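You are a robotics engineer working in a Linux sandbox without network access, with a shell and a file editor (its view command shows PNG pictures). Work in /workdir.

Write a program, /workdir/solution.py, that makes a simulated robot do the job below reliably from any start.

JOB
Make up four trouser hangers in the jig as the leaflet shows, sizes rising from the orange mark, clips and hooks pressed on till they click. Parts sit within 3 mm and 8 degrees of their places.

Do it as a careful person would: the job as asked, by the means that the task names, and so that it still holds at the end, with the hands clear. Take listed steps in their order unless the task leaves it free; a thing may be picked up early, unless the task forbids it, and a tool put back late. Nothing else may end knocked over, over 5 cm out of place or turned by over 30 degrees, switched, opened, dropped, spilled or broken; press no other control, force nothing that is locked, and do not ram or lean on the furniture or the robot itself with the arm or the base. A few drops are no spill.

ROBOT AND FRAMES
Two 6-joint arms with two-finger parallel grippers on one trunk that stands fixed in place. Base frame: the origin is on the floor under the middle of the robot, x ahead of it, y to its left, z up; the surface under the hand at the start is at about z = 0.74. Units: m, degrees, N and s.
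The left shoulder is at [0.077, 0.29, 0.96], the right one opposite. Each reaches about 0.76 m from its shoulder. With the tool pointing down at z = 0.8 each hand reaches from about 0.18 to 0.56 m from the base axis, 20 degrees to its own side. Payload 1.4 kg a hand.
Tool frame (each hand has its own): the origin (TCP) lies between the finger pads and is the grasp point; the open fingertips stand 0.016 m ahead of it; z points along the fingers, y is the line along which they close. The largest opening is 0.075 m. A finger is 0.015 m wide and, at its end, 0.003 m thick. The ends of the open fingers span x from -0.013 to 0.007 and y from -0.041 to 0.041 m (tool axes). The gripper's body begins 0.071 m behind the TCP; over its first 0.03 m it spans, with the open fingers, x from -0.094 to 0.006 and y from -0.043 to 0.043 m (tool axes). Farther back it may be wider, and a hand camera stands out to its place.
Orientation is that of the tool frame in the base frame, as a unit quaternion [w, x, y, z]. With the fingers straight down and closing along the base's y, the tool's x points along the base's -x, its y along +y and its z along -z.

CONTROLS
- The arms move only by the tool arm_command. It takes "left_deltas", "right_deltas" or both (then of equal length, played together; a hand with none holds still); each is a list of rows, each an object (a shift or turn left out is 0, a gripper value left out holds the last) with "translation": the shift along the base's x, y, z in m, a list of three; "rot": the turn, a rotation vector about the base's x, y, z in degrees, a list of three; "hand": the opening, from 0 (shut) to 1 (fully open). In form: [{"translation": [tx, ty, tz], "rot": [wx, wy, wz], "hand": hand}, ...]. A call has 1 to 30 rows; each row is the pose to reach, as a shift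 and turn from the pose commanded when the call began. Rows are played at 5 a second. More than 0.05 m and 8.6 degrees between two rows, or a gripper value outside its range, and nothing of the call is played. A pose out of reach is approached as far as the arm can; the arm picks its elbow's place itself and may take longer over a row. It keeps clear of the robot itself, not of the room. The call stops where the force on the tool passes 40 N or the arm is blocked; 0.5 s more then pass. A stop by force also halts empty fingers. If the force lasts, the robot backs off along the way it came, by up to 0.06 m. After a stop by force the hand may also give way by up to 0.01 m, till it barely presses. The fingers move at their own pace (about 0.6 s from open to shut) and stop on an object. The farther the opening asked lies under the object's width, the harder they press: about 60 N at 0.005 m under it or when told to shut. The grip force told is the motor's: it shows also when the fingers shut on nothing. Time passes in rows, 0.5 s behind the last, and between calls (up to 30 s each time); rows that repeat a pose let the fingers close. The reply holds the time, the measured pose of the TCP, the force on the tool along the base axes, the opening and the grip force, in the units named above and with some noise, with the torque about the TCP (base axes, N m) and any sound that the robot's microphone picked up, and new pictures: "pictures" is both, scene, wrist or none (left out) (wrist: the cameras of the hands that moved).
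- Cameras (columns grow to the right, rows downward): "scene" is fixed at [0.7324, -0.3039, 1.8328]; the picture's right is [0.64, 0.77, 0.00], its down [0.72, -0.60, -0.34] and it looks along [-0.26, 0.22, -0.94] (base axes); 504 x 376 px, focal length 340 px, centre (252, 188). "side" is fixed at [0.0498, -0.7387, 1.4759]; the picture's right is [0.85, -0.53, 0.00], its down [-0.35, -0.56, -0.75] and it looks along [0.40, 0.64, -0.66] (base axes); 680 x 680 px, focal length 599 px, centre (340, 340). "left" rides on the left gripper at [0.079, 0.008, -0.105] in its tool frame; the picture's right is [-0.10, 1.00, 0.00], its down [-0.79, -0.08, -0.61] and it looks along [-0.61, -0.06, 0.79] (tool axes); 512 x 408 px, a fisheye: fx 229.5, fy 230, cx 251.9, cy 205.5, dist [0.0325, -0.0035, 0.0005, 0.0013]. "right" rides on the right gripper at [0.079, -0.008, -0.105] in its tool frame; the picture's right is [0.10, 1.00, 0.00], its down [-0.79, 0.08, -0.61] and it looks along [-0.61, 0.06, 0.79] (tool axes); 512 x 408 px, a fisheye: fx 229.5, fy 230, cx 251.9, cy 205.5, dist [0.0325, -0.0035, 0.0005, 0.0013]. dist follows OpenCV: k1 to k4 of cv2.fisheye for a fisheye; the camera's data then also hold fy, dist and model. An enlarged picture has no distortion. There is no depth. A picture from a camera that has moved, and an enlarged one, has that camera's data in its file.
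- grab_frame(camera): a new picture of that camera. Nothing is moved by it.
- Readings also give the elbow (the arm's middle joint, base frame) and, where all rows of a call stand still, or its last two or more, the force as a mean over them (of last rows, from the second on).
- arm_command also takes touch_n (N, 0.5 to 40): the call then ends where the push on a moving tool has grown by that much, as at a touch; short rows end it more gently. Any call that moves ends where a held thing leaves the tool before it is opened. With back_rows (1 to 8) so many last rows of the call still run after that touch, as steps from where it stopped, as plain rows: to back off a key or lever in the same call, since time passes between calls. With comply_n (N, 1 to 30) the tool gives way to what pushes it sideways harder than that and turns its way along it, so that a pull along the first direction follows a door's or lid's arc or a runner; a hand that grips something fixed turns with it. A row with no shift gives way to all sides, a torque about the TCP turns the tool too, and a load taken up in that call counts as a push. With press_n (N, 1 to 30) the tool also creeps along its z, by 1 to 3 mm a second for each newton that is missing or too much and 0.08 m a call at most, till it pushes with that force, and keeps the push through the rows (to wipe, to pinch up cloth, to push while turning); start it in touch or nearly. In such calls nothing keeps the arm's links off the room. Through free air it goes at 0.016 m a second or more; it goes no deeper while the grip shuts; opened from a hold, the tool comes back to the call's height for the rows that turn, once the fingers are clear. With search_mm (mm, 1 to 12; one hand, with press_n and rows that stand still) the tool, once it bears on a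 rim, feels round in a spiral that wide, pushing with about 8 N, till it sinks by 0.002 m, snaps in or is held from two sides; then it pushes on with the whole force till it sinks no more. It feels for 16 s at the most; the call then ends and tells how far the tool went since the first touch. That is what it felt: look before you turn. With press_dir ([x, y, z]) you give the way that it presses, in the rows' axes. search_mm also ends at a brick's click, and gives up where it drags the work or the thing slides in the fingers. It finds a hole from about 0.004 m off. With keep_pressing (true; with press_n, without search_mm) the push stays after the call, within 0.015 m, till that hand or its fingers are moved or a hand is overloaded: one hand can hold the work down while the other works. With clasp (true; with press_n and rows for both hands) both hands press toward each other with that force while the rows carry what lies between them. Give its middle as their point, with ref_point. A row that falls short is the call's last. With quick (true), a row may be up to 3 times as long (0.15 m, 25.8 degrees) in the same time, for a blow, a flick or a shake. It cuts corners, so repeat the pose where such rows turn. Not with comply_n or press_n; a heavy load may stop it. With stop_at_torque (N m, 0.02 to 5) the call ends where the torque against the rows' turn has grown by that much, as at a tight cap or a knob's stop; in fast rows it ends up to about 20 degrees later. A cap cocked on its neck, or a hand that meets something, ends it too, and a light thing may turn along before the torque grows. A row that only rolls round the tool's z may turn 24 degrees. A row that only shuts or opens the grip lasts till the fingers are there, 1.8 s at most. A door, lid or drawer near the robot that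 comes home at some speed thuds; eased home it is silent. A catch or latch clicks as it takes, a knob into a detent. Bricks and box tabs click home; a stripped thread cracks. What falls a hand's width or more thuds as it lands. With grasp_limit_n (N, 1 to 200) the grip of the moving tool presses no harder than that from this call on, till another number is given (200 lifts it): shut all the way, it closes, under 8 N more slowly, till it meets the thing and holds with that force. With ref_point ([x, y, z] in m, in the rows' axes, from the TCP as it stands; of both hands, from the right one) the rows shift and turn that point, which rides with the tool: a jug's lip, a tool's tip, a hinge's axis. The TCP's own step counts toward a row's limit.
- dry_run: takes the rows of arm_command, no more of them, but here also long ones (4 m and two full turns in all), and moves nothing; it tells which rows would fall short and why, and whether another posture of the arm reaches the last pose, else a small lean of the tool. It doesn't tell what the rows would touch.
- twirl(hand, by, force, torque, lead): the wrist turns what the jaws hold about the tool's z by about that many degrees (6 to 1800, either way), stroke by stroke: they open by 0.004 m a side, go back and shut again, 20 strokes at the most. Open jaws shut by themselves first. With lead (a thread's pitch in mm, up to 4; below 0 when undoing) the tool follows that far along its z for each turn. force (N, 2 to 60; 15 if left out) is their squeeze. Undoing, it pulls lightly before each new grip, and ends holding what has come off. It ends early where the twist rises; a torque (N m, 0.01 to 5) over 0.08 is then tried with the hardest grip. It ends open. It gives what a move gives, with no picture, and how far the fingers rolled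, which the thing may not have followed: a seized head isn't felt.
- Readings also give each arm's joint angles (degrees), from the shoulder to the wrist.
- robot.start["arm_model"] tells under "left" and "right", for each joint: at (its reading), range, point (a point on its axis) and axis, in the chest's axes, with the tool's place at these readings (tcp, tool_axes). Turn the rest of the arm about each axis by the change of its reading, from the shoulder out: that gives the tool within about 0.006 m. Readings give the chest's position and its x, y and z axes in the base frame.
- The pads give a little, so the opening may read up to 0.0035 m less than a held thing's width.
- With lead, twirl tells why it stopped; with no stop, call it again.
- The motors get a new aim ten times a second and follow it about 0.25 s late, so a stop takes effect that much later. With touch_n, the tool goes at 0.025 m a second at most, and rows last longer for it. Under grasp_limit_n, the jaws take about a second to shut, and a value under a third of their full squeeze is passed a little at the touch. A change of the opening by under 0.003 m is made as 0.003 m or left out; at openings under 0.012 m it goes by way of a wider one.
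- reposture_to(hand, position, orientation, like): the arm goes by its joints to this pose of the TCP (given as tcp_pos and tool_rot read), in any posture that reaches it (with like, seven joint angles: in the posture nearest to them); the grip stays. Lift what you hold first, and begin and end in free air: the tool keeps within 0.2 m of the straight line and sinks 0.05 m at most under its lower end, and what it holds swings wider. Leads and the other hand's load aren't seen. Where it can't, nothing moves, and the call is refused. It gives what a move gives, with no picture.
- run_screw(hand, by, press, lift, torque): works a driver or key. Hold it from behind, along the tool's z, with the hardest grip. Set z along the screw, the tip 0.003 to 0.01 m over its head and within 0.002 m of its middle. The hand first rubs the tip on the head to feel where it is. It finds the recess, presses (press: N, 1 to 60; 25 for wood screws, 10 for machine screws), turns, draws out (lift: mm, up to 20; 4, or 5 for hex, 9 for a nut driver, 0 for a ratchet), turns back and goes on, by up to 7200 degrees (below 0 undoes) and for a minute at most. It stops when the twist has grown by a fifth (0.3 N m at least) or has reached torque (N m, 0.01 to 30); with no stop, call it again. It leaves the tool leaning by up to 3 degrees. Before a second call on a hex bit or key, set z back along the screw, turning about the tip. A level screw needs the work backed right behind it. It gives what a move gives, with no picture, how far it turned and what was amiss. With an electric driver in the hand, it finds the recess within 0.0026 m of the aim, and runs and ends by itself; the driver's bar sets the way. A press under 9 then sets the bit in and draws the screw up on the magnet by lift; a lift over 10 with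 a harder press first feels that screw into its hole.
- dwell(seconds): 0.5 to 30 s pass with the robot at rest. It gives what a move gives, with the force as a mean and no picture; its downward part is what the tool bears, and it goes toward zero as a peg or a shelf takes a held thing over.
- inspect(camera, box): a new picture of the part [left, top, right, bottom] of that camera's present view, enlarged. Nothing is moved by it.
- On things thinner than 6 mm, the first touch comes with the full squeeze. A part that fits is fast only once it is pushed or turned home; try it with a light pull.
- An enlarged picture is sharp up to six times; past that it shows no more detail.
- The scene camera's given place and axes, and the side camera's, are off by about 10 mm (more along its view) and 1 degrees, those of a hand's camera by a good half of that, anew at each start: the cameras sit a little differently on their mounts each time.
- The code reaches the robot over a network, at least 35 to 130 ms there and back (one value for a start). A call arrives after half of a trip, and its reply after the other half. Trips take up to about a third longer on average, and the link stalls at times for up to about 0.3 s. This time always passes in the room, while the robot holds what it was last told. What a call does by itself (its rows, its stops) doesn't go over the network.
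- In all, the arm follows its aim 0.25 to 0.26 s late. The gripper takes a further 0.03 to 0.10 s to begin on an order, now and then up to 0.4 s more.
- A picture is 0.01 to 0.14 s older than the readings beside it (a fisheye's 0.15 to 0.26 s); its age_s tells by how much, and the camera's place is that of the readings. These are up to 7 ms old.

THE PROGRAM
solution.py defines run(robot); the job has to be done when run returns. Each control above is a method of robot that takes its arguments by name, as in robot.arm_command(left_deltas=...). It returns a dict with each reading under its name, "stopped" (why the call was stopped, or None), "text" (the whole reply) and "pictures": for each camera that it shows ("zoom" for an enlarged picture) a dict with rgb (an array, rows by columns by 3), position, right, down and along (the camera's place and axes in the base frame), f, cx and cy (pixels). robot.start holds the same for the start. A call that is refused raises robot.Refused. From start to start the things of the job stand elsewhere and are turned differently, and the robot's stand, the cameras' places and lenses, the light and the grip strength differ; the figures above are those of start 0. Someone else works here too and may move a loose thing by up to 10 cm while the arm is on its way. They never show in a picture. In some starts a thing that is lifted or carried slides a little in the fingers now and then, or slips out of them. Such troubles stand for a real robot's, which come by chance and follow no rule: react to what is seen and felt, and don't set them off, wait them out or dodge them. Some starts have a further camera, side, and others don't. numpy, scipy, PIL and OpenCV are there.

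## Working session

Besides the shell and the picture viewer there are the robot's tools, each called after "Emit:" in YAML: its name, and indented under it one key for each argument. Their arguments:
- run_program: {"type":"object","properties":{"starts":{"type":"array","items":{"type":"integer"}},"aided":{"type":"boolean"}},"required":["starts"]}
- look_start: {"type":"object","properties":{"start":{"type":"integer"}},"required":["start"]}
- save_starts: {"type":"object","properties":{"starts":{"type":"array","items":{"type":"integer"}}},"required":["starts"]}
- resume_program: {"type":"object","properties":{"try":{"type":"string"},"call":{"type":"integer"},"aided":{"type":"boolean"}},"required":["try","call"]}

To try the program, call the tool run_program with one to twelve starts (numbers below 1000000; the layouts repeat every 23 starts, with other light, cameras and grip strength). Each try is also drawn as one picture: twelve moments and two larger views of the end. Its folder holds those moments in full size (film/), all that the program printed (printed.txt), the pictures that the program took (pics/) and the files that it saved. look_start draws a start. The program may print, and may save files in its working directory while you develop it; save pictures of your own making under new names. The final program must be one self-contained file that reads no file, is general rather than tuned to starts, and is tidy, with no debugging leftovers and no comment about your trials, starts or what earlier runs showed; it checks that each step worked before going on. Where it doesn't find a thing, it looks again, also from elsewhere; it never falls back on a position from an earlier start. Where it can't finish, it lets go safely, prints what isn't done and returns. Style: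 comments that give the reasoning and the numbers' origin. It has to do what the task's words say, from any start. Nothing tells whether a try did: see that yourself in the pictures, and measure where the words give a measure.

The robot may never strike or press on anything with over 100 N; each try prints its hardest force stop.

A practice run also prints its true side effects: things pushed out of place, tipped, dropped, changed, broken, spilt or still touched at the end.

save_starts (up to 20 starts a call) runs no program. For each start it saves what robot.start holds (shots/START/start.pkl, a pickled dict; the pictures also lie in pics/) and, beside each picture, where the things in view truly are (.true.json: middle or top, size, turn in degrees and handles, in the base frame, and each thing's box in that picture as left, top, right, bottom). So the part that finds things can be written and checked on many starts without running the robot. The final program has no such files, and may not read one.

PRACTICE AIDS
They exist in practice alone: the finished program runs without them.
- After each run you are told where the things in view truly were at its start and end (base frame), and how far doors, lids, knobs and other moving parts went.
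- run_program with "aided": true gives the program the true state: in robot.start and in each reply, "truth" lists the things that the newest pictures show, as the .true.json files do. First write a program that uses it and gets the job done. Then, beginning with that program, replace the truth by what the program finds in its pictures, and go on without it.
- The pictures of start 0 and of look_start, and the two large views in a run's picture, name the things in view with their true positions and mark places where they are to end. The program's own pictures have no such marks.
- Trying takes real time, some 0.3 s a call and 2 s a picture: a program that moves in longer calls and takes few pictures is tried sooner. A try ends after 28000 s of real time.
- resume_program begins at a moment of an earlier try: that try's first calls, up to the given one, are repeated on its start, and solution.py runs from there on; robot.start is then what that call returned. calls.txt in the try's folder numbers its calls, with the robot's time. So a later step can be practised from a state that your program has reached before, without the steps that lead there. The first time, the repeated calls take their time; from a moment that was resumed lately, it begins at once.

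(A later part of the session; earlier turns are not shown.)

```bash
cd /workdir && cat src/plan.py exp/base2.py exp/e6.py
```

```text
# ---------------------------------------------------------------- room for the hands
def hand_skin():
    """Points on a shut hand, the side each moves to as it opens, and the room each needs."""
    groups = []
    for s, finger in zip((-1, 1), FINGERS):
        tip = np.vstack([finger.pieces[0], np.array(box((-3.5, 5.5), (0, s * 2.5), (16,))) / 1000])
        groups += [(skin([piece], mm / 1000), s) for piece, mm in zip([tip, *finger.pieces[1:]], (3, 6, 10, 11))]
    body = [box((-94, 6), (-43, 43), (-90, -71)), box((-94, -70), (-22, 22), (-110, -90)),
            lathe([(29, -90), (29, -195)], 12, (-44, 0)), box((-16, 76), (-8, 8), (-129, -120)),
            [(x, y, z) for y in (-19, 19) for x, z in ((70, -123), (84, -138), (101, -125), (88, -109))]]
    groups.append((skin([np.array(p) / 1000 for p in body], 0.011), 0))
    points = np.vstack([p for p, _ in groups])
    sides = np.concatenate([np.full(len(p), s) for p, s in groups])
    # The fingertips are placed to a millimetre; the hand's tilt adds to that farther back.
    return points, sides[:, None] * [0, 0.5, 0], 0.0006 + 0.045 * np.linalg.norm(points - [0.002, 0, 0.016], axis=1)


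HAND, HAND_SIDES, HAND_ROOM = hand_skin()
TIPS = HAND[:, 2] > 0.012
JIG_SKIN = np.vstack([skin([p], 0.0025) for p in JIG.pieces if p[:, 2].max() > 0.005]
                     + [skin([np.array(p) / 1000], 0.0025) for s in (-1, 1) for p in (
                         box((s * 169 - 20, s * 170 - 20), (-430, 430), (-10, 0)), box((-190, 150), (s * 429, s * 430), (-10, 0)))])


def hand_points(T, opening):
    return apply(T, HAND + opening * HAND_SIDES)


def link_centres(side, q):
    """Centres of 50 mm balls that cover the arm from the shoulder to the wrist motors."""
    points, axes, _ = chain(side, q)
    forearm = points[2] + rz(q[0]) @ ry(q[1] + q[2]) @ [-0.06, 0, 0.04]
    return np.vstack([np.linspace(points[1], points[2], 6)[1:], np.linspace(forearm, points[3], 6),
                      points[4], points[4] - 0.045 * axes[4]])


class Space:
    """Everything that a hand must keep off: the ground, the furniture, the fixture and some parts."""

    def __init__(self, jig, parts):
        self.jig = jig
        self.tree = cKDTree(np.vstack([apply(jig, JIG_SKIN)] + [apply(p.T, p.kind.skin) for p in parts]), balanced_tree=False)

    def gaps(self, points, most=0.025):
        local = apply(inv(self.jig), points)
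        x, y, z = points.T
        # The leaflet leans back behind the board, odds and ends lie to its left, the robot's plate is before it.
        leaflet = (z - TABLE_TOP - 2.2 * (local[:, 0] - np.where(np.abs(local[:, 1] + 0.04) < 0.29, 0.205, 0.25))) / 2.4
        clutter = np.maximum(0.53 - local[:, 1], z - TABLE_TOP - 0.06)
        stand = np.maximum(x - 0.135, np.minimum(z - 0.895, np.abs(y) - 0.1))
        return np.minimum.reduce([self.tree.query(points, distance_upper_bound=most)[0],
                                  z - ground(self.jig, points), leaflet, clutter, stand])

    def room(self, T, opening):
        return (self.gaps(hand_points(T, opening), 0.016) - HAND_ROOM).min()


def arms_apart(a, qa, b, qb):
    """The room between one arm's links and the other's links and hand, and the other way round."""
    balls = [link_centres(arm.side, q) for arm, q in ((a, qa), (b, qb))]
    hands = [hand_points(fk(arm.side, q), 0.05)[::6] for arm, q in ((a, qa), (b, qb))]
    return min(cdist(*balls).min() - 0.1, cdist(balls[0], hands[1]).min() - 0.055, cdist(balls[1], hands[0]).min() - 0.055)


# ---------------------------------------------------------------- grasps
class Hold:
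    """A place to grip a part (mm): between two faces along `axis`, or, if round, anywhere across it."""

    def __init__(self, centre, axis, width, cost, fitting=None, round_=False, squares_up=False):
        self.centre, self.axis, self.width = np.array(centre) / 1000, unit(axis), width / 1000
        self.cost, self.fitting, self.round, self.squares_up = cost, fitting, round_, squares_up


X, Y, Z = np.eye(3)
BARS.holds = [Hold((0, 0, 32), Z, 12, 0, 0, round_=True)] + \
    [Hold((0, y, 12), X, 7, 0.5, 0.5) for y in (-26, 26)] + [Hold((0, y, 9), Z, 18, 0.5) for y in (-45, -28, 28, 45)]
CLIPS.holds = [Hold((0, 0, 45), Y, 22, 0, 0, squares_up=True)] + \
    [Hold((0, 0, z), axis, width, 0.2, squares_up=True) for z in (10, 24) for axis, width in ((Y, 22), (X, 17))] + \
    [Hold((0, 0, 28), Z, 56, 2.5, squares_up=True)]
for each in MARKERS:
    each.holds = [Hold((0, 0, 9), Z, 22, 0, 0, round_=True), Hold((0, 0, 8), Z, 16, 1, squares_up=True)]
HOOKS.holds = [Hold((0, 0, 21), Z, 15, 0, 0, round_=True)] + \
    [Hold((0, 0, LOOP_Z), rx(a * DEG) @ Y, 44, 0.5) for a in (-10, 5, 20, 35, 50)] + \
    [Hold((0, *(a + b) / 2), (0, *(b - a)), 4, 2, round_=True) for a, b in zip(WIRE[::2], WIRE[1::2])]


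class Grasp:
    """The tool at T, opened so far, about to take a hold; `grip` is the tool's pose in the part's frame then."""

    def __init__(self, arm, hold, T, grip, opening, cost):
        self.arm, self.hold, self.T, self.grip, self.opening, self.cost = arm, hold, T, grip, opening, cost


def closings(hold, T):
    """Directions to close along, each with the turn that the fingers give the part, and a cost."""
    axis = T[:3, :3] @ hold.axis
    level = unit(np.cross(axis, UP)) if abs(axis[2]) < 0.97 else unit(np.cross(axis, X))
    if hold.round:
        return [(rot(axis * a * DEG) @ level, np.eye(3), 0) for a in range(0, 360, 15)]
    turns = [(np.zeros(3), 0)]
    if hold.squares_up:
        turns += [(s * 16 * DEG * about, 1) for s in (-1, 1) for about in (level, np.cross(axis, level))]
    return [(s * rot(turn) @ axis, rot(turn), cost) for turn, cost in turns for s in (-1, 1)]


def bite(point):
    """How far inside the outline of a finger pad a point of the tool's frame lies."""
    x, z = point[0], point[2]
    return min(0.007 - x, 0.0155 - z, (0.0212 - x - z) / 1.41, (x + 0.0055 + 0.83 * (0.0145 - z)) / 1.3)


def strain(q):
    """A cost for postures near a limit."""
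    return 1.5 * max(0, 1 - leeway(q) / 14) ** 2


def grasps(arm, kind, T, space, fitting=False, enough=40):
    """The best ways for an arm to hold a part that lies at T (or, when `fitting`, is to be fitted there)."""
    options, spare = [], []
    for hold in kind.holds:
        base = hold.fitting if fitting else hold.cost
        centre = apply(T, hold.centre)
        for y, turn, cost in closings(hold, T) if base is not None else ():
            if abs(y[2]) > 0.55:
                continue
            down = unit(y[2] * y - UP)
            frame = np.c_[np.cross(y, down), y, down]
            for lean in range(-27, 72, 6):
                R = frame @ ry(-lean * DEG)
                tool = pose(R, centre - R @ [0.0005, 0, 0.0085])
                q = arm.posture(tool)
                if q is not None and arm.posture(shifted(tool, 0.05 * UP), 1) is not None:
                    options.append((base + cost + 5 * y[2] ** 2 + ((lean - 15) / 50) ** 2 + strain(q), hold, tool, centre, turn))
    options.sort(key=lambda o: o[0])
    found = []
    for cost, hold, tool, centre, turn in options:
        lift = max((ground(space.jig, tips) + 0.0013 - tips[:, 2]).max()
                   for tips in (hand_points(tool, hold.width + extra)[TIPS] for extra in (0, 0.009)))
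        for more in (0, 0.002, 0.004):
            at = shifted(tool, (max(lift, 0) + more) * UP)
            depth = bite(apply(inv(at), centre))
            if depth < 0.001:
                break
            grip = inv(turned(T, turn, centre)) @ at
            if own_room(kind, grip, hold.width + 0.005) < 0:
                continue
            room = min(space.room(at, hold.width + 0.009), space.room(at, hold.width))
            if room < -0.004:
                break
            if room > 0:
                wide = min(0.075, hold.width + 0.018)
                roomy = not fitting and space.room(at, wide + 0.003) > 0 and own_room(kind, inv(T) @ at, wide) > 0
                opening = wide if roomy else hold.width + 0.009
                if own_room(kind, inv(T) @ at, opening) > 0:
                    sideways = min(space.room(shifted(at, 0.004 * UP), opening), 0.003)
                    cost += 0.3 * (not roomy) + 0.5 * max(0, 4.5 - depth * 1000) + 0.3 * (3 - sideways * 1000)
                    found.append(Grasp(arm, hold, at, grip, opening, cost))
                break
        if len(found) >= enough:
            break
    return sorted(found, key=lambda g: g.cost)


def own_room(kind, grip, opening):
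    """The room between the hand and the part that it is round."""
    return (kind.tree.query(hand_points(grip, opening), distance_upper_bound=0.012)[0] - np.minimum(HAND_ROOM, 0.003)).min()


for each in KINDS:
    each.tree = cKDTree(each.skin)
BARS.twins = CLIPS.twins = [np.eye(4), pose(rz(math.pi))]
HOOKS.twins = [np.eye(4)]
for each in MARKERS:
    each.twins = [pose(rz(a * DEG)) for a in range(0, 360, 15)]


def backed(T, distance):
    return shifted(T, -distance * T[:3, 2])


def passes(kind, grip, width, wanted):
    """Of the wanted grasps, those that a second hand can take while the first holds the part by `grip`."""
    tree = cKDTree(np.vstack([hand_points(backed(grip, back), width + extra) for back, extra in ((0, 0), (0, 0.01), (0.02, 0.01))]),
                   balanced_tree=False)
    for grasp in wanted:
        for twin in kind.twins:
            other, opening = twin @ grasp.grip, min(0.075, grasp.hold.width + 0.014)
            if all((tree.query(hand_points(backed(other, back), gap), distance_upper_bound=0.03)[0] > 0.002 + 2.5 * HAND_ROOM).all()
                   and (not back or own_room(kind, backed(other, back), gap) > 0)
                   for back, gap in ((0, grasp.hold.width), (0, opening), (0.012, opening), (0.025, opening))):
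                yield Grasp(grasp.arm, grasp.hold, grasp.T, other, opening, grasp.cost)
import pickle, time, traceback
LOG=[]; TXT=[]
np.set_printoptions(precision=2,suppress=True,linewidth=170)
def say(*a): TXT.append(' '.join(str(x) for x in a))
class LLink(Link):
    n=0
    def call(s,name,**k):
        r=Link.call(s,name,**k); s.n+=1
        LOG.append({**{a:b for a,b in s.read.items() if a not in('pictures','arm_model')},'pictures':r.get('pictures'),'tag':s.tag,'cam':k.get('camera'),'args':k})
        extra=[t for t in r['text'].split('\n') if not t.startswith(('left_','right_','chest','time','left joints','right joints')) and 'times; it' not in t]
        if extra: say('  call',s.n,extra)
        return r
def drawn(v,things,gamma=.75):
    im=np.ascontiguousarray((255*(v.rgb[...,::-1].clip(0,255)/255)**gamma).astype(np.uint8))
    for t in things:
        P,o,ol,_=v.edges(t,700)
        for u,k in zip(v.project(P)+.5,ol): im[int(u[1]),int(u[0])]=(0,0,255) if k else (0,255,0)
    return im
NP=[0]
def shot(v,things,name):
    NP[0]+=1; im=drawn(v,things); cv2.putText(im,f'{NP[0]} {name}',(4,14),0,.5,(255,0,255),1); cv2.imwrite(f'v{NP[0]:03d}_{name}.jpg',im,[1,92])
def tool_at(p,yaw,lean,roll=0,at=(0,0,0)):
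    R=rz(yaw*DEG)@ry(-lean*DEG)@rx(roll*DEG)@DOWN; return pose(R,np.array(p)-R@np.array(at))
def go(a,T,**k):
    q=a.joints_for(T)
    if q is None: raise RuntimeError('no ik %s'%T)
    return a.follow([q],**k)
def up(a,d,**k): return a.line(pose(None,(0,0,d))@a.tool(),**k)
def parkq(side): return np.array([70 if side=='left' else -70,15,85,75,0,0])*DEG
def setup(robot,jxy):
    link=LLink(robot); link.tag='cal'; link.lenses=robot.start['pictures']
    A={s:Arm(link,s) for s in('left','right')}
    J=Thing(JIG,pose(None,[*jxy,.749]))
    for s in A: A[s].follow([parkq(s)])
    for s,a in A.items():
        g=1 if s=='left' else -1
        for p,yaw,lean,roll in (((.02,.06,.2),-35,0,0),((.05,.02,.16),0,20,10),((-.02,.0,.2),-100,5,10),((.0,-.03,.15),-70,25,-15),((0,.12,.18),30,5,-15),((.1,.02,.12),-15,40,0)):
            T=tool_at(J.T[:3,3]+[p[0],g*p[1],p[2]],g*yaw,lean,g*roll)
            if a.joints_for(T) is None: say('skip'); continue
            go(a,T); a.send([np.eye(4)],np.eye(4))
            H=a.slope(a.camera,a.errors)
            v=a.look(apply(J.T,JIG.corners),.01,2*H@a.errors_cov@H.T+spread(3,1)); T0=v.T
            q=Fit(v).observe(v,J); say(s,round(q,2),pose_error(v.T,T0)*[1000,1000,1000,57,57,57])
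            if q>.4: a.learn(a.camera,v.T,v.cov+spread(.3,.08))
        link.tag='fing'
        go(a,tool_at(J.T[:3,3]+[.06,g*.3,.12],0,10))
        for o in(.07,.02):
            a.grip(o,rows=3); v=a.look(apply(a.tool(),[[0,-o/2-.008,.016],[0,o/2+.008,.016],[0,0,-.025]]),.008); LOG[-1]['mount']=a.mount()
        link.tag='cal'
        say(a.errors/a.DOUBT, np.sqrt(np.diag(a.errors_cov))[:3]*1000)
        a.follow([parkq(s)])
    return link,A,J
def run(robot):
    try: main(robot)
    except Exception: say(traceback.format_exc())
    pickle.dump(LOG,open('log.pkl','wb')); open('out.txt','w').write('\n'.join(TXT)+'\n')
def main(robot):
    link=LLink(robot); link.tag='fing'; link.lenses=robot.start['pictures']
    LOG.append({'tag':'start','pictures':robot.start['pictures']})
    A={s:Arm(link,s) for s in('left','right')}
    for s,a in A.items():
        for o in(.07,.03,.008):
            a.grip(o,rows=3); v=a.look(apply(a.tool(),[[0,-o/2-.008,.016],[0,o/2+.008,.016],[0,0,-.03]]),.012); LOG[-1]['mount']=a.mount()
    link.tag='survey'
    for s in A: A[s].follow([parkq(s)])
    link.call('grab_frame',camera='scene')
    p=link.lenses['scene']; v=View(p,camera_pose(p))
    P=np.array([(x,y,.745) for x in np.arange(.13,.8,.01) for y in np.arange(-.6,.61,.01)]); u=v.project(P); u=u[v.inside(u,0)]
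    w=int(.36*p['f']/np.linalg.norm(v.T[:3,3]-[.45,0,.75])); h=w*3//4; lo=u.min(0).astype(int)
    for i,j in np.unique(((u-lo)//[w,h]).astype(int),axis=0):
        x,y=min(lo[0]+i*w,504-w),min(lo[1]+j*h,376-h)
        link.call('inspect',camera='scene',box=[int(x),int(y),int(x+w),int(y+h)])
```

```bash
cd /workdir && cat dev/lib.py dev/s3.py dev/s4.py dev/s5.py dev/p1.py dev/fing.py dev/lg.py dev/mont.py dev/truth.py; ls runs view | head -120
```

```text
import sys,time,pickle,glob
sys.path.insert(0,'/workdir/dev')
from lg import *
from truth import things
import os
for _f in 'kin fit parts arm survey plan'.split():
    if os.path.exists(f'/workdir/src/{_f}.py'): exec(compile(open(f'/workdir/src/{_f}.py').read(),_f+'.py','exec'))
np.set_printoptions(precision=2,suppress=True,linewidth=170)
U=np.array([1000,1000,1000,57.3,57.3,57.3])
def draw(v,things,gamma=.7,most=900,scale=1):
    im=np.ascontiguousarray((255*(v.raw[...,::-1].clip(0,255)/255)**gamma).astype(np.uint8))
    if scale!=1: im=cv2.resize(im,None,fx=scale,fy=scale,interpolation=cv2.INTER_CUBIC)
    for t in things:
        P,o,ol,_=v.edges(t,most)
        for u,k in zip((v.project(P)+.5)*scale,ol): im[int(u[1]),int(u[0])]=(0,0,255) if k else (0,255,0)
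    return im
exec(open('/workdir/dev/lib.py').read())
D=pickle.load(open('/workdir/dev/survey.pkl','rb')); R={}
for s,d in D.items():
    C=camera_pose(d['full']); J0=spot_jig(View(d['full'],C))[0]
    def top(F,half,px): return from_above([View(p,C) for p in [d['full']]+d['tiles']],F@pose(None,(-.02,0,0)),half,px)
    v=top(J0,(.22,.47),.001); ray=J0[:3,3]-C[:3,3]; ray=np.r_[ray,0,0,0]*.015
    J=Thing(JIG,J0,spread((3,4,1),1.3)+np.outer(ray,ray)); q=Fit(J).observe(v,J,most=600)
    J.cov=spread(1,.2);q2=Fit(J).observe(v,J,most=900)
    L=levelled(pose(J.T[:3,:3],J0[:3,3]),BOARD_TOP); C=L@inv(J.T)@C; print(s,round(q,2),round(q2,2),end='; '); R[s]=dict(J=L,C=C)
pickle.dump(R,open('/workdir/dev/frames.pkl','wb'))
exec(open('/workdir/dev/lib.py').read())
D=pickle.load(open('/workdir/dev/survey.pkl','rb')); R=pickle.load(open('/workdir/dev/frames.pkl','rb'))
def gettop(s):
    d=D[s]; J=R[s]['J']; v=from_above([View(p,R[s]['C']) for p in [d['full']]+d['tiles']],J@pose(None,(-.02,0,0)),(.26,.52),.0008); v.balance=table_balance(v,J); return v,J
if __name__=='__main__':
  for s in eval(sys.argv[1]):
    v,J=gettop(s); t0=time.time(); o=str(s)
    for k in KINDS:
        c=candidates(v,k,v.covered,k.count+(3 if k.count>1 else 1)); o+=' '+k.name[:2]+' '+','.join('%d'%(100*a) for a,_ in c)
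    print(o,round(time.time()-t0))
__name__='x'; exec(open('/workdir/dev/s4.py').read())
for s in eval(sys.argv[1]):
    v,J=gettop(s); t0=time.time(); o=str(s); F=find_parts(v,J,KINDS,v.covered); keep=[]
    for k in KINDS:
        c=[p for p in F if p.kind is k]; keep+=c[:k.count]; o+=' '+k.name[:2]+' '+'|'.join('%d(%d)'%(100*p.score,100*p.q) for p in c[k.count-1:k.count+1])
    print(o,round(time.time()-t0))
    im=draw(v,[])
    for p in keep:
        for u in v.project(v.edges(p,200)[0]): cv2.circle(im,(int(u[0]+.5),int(u[1]+.5)),1,(255,0,255),-1)
    cv2.imwrite(f'/workdir/view/d{s}.png',im[::-1,::-1]); pickle.dump((J,[(p.kind.name,p.T) for p in keep]),open(f'/workdir/dev/found{s}.pkl','wb'))
exec(open('/workdir/dev/lib.py').read())
class R_: start=pickle.load(open('/workdir/shots/0/start.pkl','rb'))
link=Link(R_); link.lenses=R_.start['pictures']; A=[Arm(link,s) for s in('left','right')]
def layout(s):
    J,F=pickle.load(open(f'/workdir/dev/found{s}.pkl','rb')); K={k.name:k for k in KINDS}
    d=np.r_[np.round((J[:2,3]-[.38,-.085])/.05)*.05+[.38,-.085]-J[:2,3],0]
    return shifted(J,d),[Part(K[n],shifted(T,d)) for n,T in F]
def desc(g):
    if not g: return '--'
    T=g[0].T; return '%.1f/%d(y%d l%d)'%(g[0].cost,len(g),math.atan2(-T[0,1],T[1,1])/DEG,-math.asin(T[2,0])/DEG)
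if __name__=='__main__':
  for jx,jy in((.38,-.085),(.53,.115),(.53,-.035),(.48,.015)):
    J=pose(None,(jx,jy,.749)); placed=[]; print(jx,jy)
    for kind,y,z,up in((BARS,0,.041,0),(CLIPS,.079,.018,.01),(CLIPS,-.079,.018,.01),(MARKERS[0],0,.063,.002),(HOOKS,0,.067,0)):
        o=kind.name[:4]; t0=time.time()
        for x in(.09,.03,-.03,-.09):
            T=J@pose(None,(x,y,z)); sp=Space(J,placed)
            if abs(x)>.05 or kind is HOOKS: o+=' | '+' '.join(desc(grasps(a,kind,shifted(T,up*UP),sp,True,12)) for a in A)
            placed.append(Part(kind,T))
        print(' ',o,round(time.time()-t0,1))
exec(open('/workdir/dev/bundle.py').read()); exec(open('/workdir/src/parts.py').read()); exec(open('/workdir/src/arm.py').read())
P=dict(z1=14.5,xb1=-4.5,t1=2.6,z2=-11,xb2=-30,t2=6.3,xb3=-60,i3=2.5,t3=15.5,i2=0.3,i1=0.)
keys=list(P)
def fing(p,g):
    globals().update(p); out=[]
    for s in(-1,1):
        lv=[box((xb1,7),(s*i1,s*t1),(z1,)),box((xb2,7),(s*i2,s*t2),(z2,)),box((xb3,7),(s*i3,s*t3),(-42,))]
        out+=[np.array(a+b)+[0,s*g*500,0] for a,b in zip(lv,lv[1:])]
    return out
groups=[]
for f in sorted(glob.glob('/workdir/runs/0[01][923]_*/log.pkl')):
    L=pickle.load(open(f,'rb'))
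    for s in('left','right'):
        ls=[l for l in L if 'mount' in l and l['cam']==s]
        if ls: groups.append(dict(T0=ls[0]['mount'],T=ls[0]['mount'],cov=spread(5,.6),pics=[(l['pictures']['zoom'],g) for l,g in zip(ls,(.07,.03,.008))]))
    for l in L:
        if 0: groups.append(dict(T0=l['rel'],T=l['rel'],cov=spread(12,4),pics=[(l['pictures']['zoom'],.02)],o=1))
for blur in(0,3,2,1.5,1,1):
    S={g:Shape(fing(P,g),.5) for g in(.07,.03,.008,.02)}; D={}
    for g in S:
        a,b,w=bary(S[g]); D[g]=np.array([(1-w)*d[a]+w*d[b] for k in keys for d in[(np.vstack(fing({**P,k:P[k]+.01},g))/1000-S[g].corners)/.01]])
    H=np.eye(len(keys))/4; gr=np.zeros(len(keys)); back=[]; Q=[]
    for G in groups:
        Hc=np.linalg.inv(G['cov']); gc=Hc@pose_error(G['T0'],G['T']); Hx=0; cov=G['cov']
        for p,g in G['pics']:
            v=View(p,G['T'],cov); th=Thing(S[g],np.eye(4))
            if not blur:
                if 'o' in G:
                    v.cov=spread(0,0); th.cov=spread(12,3); q=Fit(th).observe(v,th,need=.1); v.T=inv(th.T)@v.T; print(q)
                else: Fit(v).observe(v,th)
                G['T']=v.T; cov=v.cov+spread(1,.2); continue
            pts,out,ol,ids=v.edges(th,600)
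            depth=(pts-v.T[:3,3])@v.T[:3,2]; n=out@v.T[:3,:2]; fl=np.linalg.norm(n,axis=1); sc=v.f/depth/fl
            pl,wt=v.steps_across(v.project(pts),n/fl[:,None],int(3*blur+3),ol,None,3)
            near=wt*np.exp(-.5*(pl/blur)**2); tot=near.sum(1)+1e-9; r=(near*pl).sum(1)/tot; tr=tot/(tot+.15)/blur**2*ol*.1; Q.append(near.max(1)[ol].mean())
            Jc=-sc[:,None]*np.hstack([out,np.cross(pts-v.T[:3,3],out)]); Jp=sc[:,None]*np.einsum('knj,nj->nk',D[g][:,ids],out)
            Hc=Hc+Jc.T@(Jc*tr[:,None]); Hx=Hx+Jp.T@(Jc*tr[:,None]); gc=gc+Jc.T@(tr*r); H+=Jp.T@(Jp*tr[:,None]); gr+=Jp.T@(tr*r)
        if blur: Hc=np.linalg.inv(Hc); H-=Hx@Hc@Hx.T; gr-=Hx@Hc@gc; back.append((G,Hc,Hx,gc))
    if blur:
        d=np.linalg.solve(H,gr)
        for k,x in zip(keys,d): P[k]+=x
        for G,Hc,Hx,gc in back: G['T']=nudged(G['T'],Hc@(gc-Hx.T@d))
print(np.mean(Q),np.min(Q),{k:round(float(v),2) for k,v in P.items()})
E=np.array([pose_error(G['T'],G['T0'])*[1000,1000,1000,57,57,57] for G in groups if 'o' not in G]); print(E.mean(0),E.std(0),len(E))
print(np.sqrt(np.diag(back[0][1]))*[1000,1000,1000,57,57,57]);O=[G for G in groups if 'o' in G]
mont([draw(View(G['pics'][k][0],G['T']),[Thing(S[G['pics'][k][1]],np.eye(4))],.5) for G,k in((groups[0],2),(groups[5],0),(groups[9],1))],3,'/workdir/view/a.png')
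import pickle,sys,glob
sys.path.insert(0,'/workdir/dev')
from mont import mont
def load(n):
    n=str(n).split('_'); pat=f'/workdir/runs/{int(n[0]):03d}_'+('start'+n[1] if len(n)>1 else '*')
    return pickle.load(open(glob.glob(pat+'/log.pkl')[0],'rb'))
def pics(L,t): return [p['rgb'][...,::-1] for l in L if l['tag']==t and l['pictures'] for k,p in l['pictures'].items() if k=='zoom']
if __name__=='__main__':
    n,tag,cols,scale=sys.argv[1:5]; P=pics(load(n),tag)
    if len(sys.argv)>5: P=eval('P['+sys.argv[5]+']')
    mont(P,int(cols),'/workdir/view/a.png',float(scale))
import cv2, numpy as np, sys
def mont(ims, cols, path, scale=1):
    ims=[cv2.resize(i,None,fx=scale,fy=scale,interpolation=cv2.INTER_CUBIC if scale>1 else cv2.INTER_AREA) if scale!=1 else i for i in ims]
    h=max(i.shape[0] for i in ims); w=max(i.shape[1] for i in ims)
    rows=(len(ims)+cols-1)//cols
    M=np.zeros((rows*h,cols*w,3),np.uint8)
    for k,i in enumerate(ims):
        if i.ndim==2: i=np.dstack([i]*3)
        M[k//cols*h:k//cols*h+i.shape[0],k%cols*w:k%cols*w+i.shape[1]]=i
    cv2.imwrite(path,M)
if __name__=='__main__':
    out,cols,scale=sys.argv[1],int(sys.argv[2]),float(sys.argv[3])
    mont([cv2.imread(f) for f in sys.argv[4:]],cols,out,scale)
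import json,glob,numpy as np
def things(s):
    out={}
    for f in glob.glob(f'/workdir/shots/{s}/pics/*.true.json'):
        for t in json.load(open(f))['things']:
            out[(t['name'],tuple(t.get('centre',t.get('top',[]))))]=t
    return [out[k] for k in sorted(out)]
if __name__=='__main__':
    names=set()
    for s in list(range(26))+[46]:
        T=things(s)
        for t in T: names.add((t['name'],tuple(t['size']),tuple(t.keys())))
        def f(t): c=t['centre']; return '(%d,%d,%d y%d t%d)'%(c[0]*1000,c[1]*1000,c[2]*1000,t['yaw'],t['tilt'])
        print(s,'B',' '.join(f(t) for t in T if 'bar' in t['name']))
        print('  H',' '.join(f(t) for t in T if 'hook' in t['name']))
        print('  M',' '.join(t['name'][0]+f(t) for t in T if 'marker' in t['name']))
    print(names)
runs:
003_start0
004_start0
005_start30
005_start7
006_start30
007_start30
008_start11
008_start21
009_start0
009_start1
010_start0
011_start0
012_start10
012_start11
012_start12
012_start2
012_start3
012_start4
012_start5
012_start6
012_start7
012_start8
012_start9
013_start13
013_start14
013_start15
013_start16
013_start17
013_start18
013_start19
013_start20
013_start21
013_start22

view:
a.png
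b.png
c.png
d0.png
d1.png
d10.png
d11.png
d12.png
d13.png
d14.png
d15.png
d16.png
d17.png
d18.png
d19.png
d2.png
d20.png
d21.png
d22.png
d3.png
d4.png
d5.png
d6.png
d7.png
d8.png
d9.png
top0.png
top1.png
top10.png
top11.png
top12.png
top13.png
top14.png
top15.png
top16.png
top17.png
top18.png
top19.png
top2.png
top20.png
top21.png
top22.png
top3.png
top4.png
top5.png
top6.png
top7.png
top8.png
top9.png
```

View /workdir/start0/pics/000_side.png

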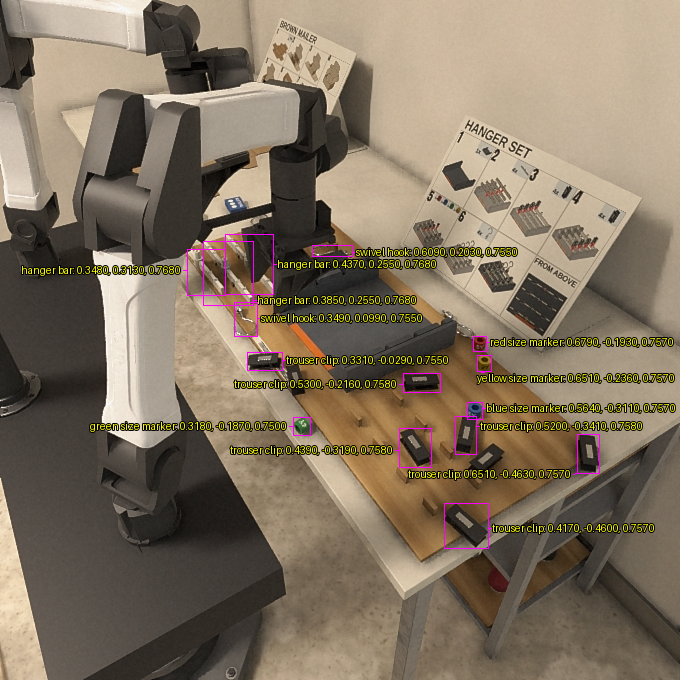

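View /workdir/view/d0.png

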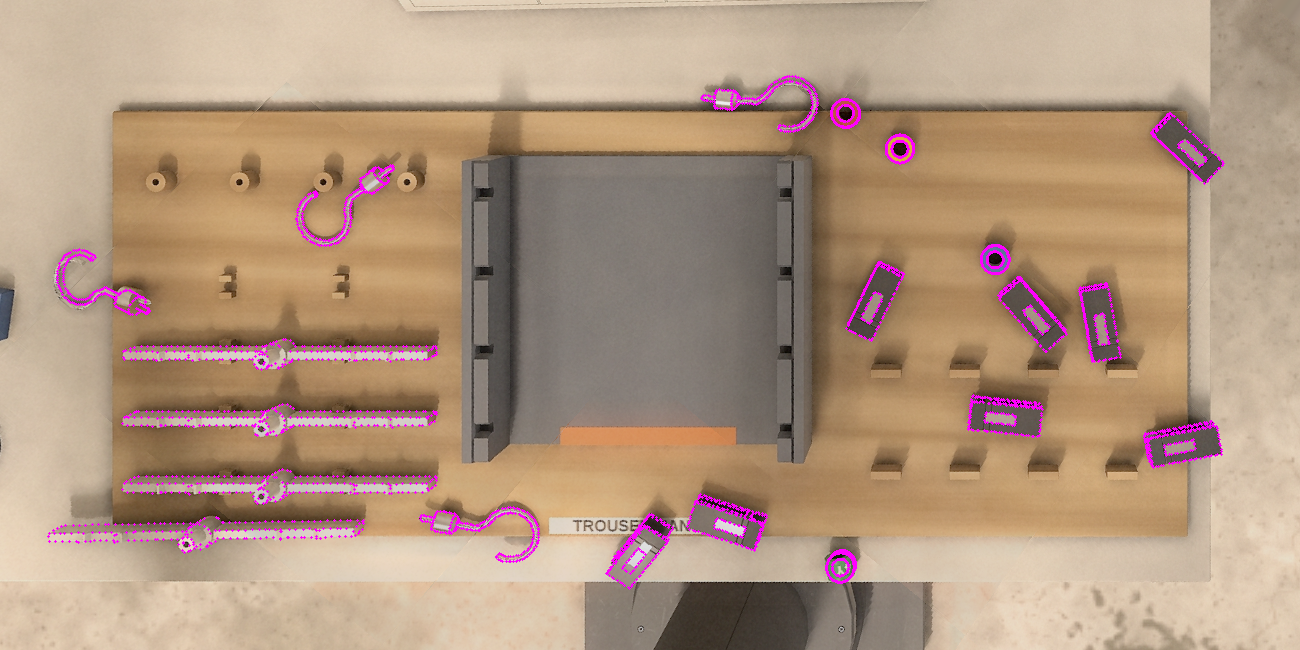

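```bash
cd /workdir && python3 dev/mont.py view/a.png 3 0.5 view/d{1,2,3,4,5,6,7,8,9,10,11,12}.png && python3 dev/mont.py view/b.png 3 0.5 view/d{13,14,15,16,17,18,19,20,21,22}.png; ls runs/003_start0 runs/003_start0/pics | head -40
```

```text
runs/003_start0:
calls.txt
film
film.png
pics
printed.txt
solution.py

runs/003_start0/pics:
000_left.json
000_left.png
000_right.json
000_right.png
000_scene.json
000_scene.png
000_side.json
000_side.png
001_zoom.json
001_zoom.png
002_zoom.json
002_zoom.png
003_zoom.json
003_zoom.png
004_zoom.json
004_zoom.png
005_zoom.json
005_zoom.png
006_zoom.json
006_zoom.png
007_zoom.json
007_zoom.png
008_zoom.json
008_zoom.png
009_zoom.json
009_zoom.png
010_zoom.json
010_zoom.png
011_zoom.json
011_zoom.png
012_zoom.json
```

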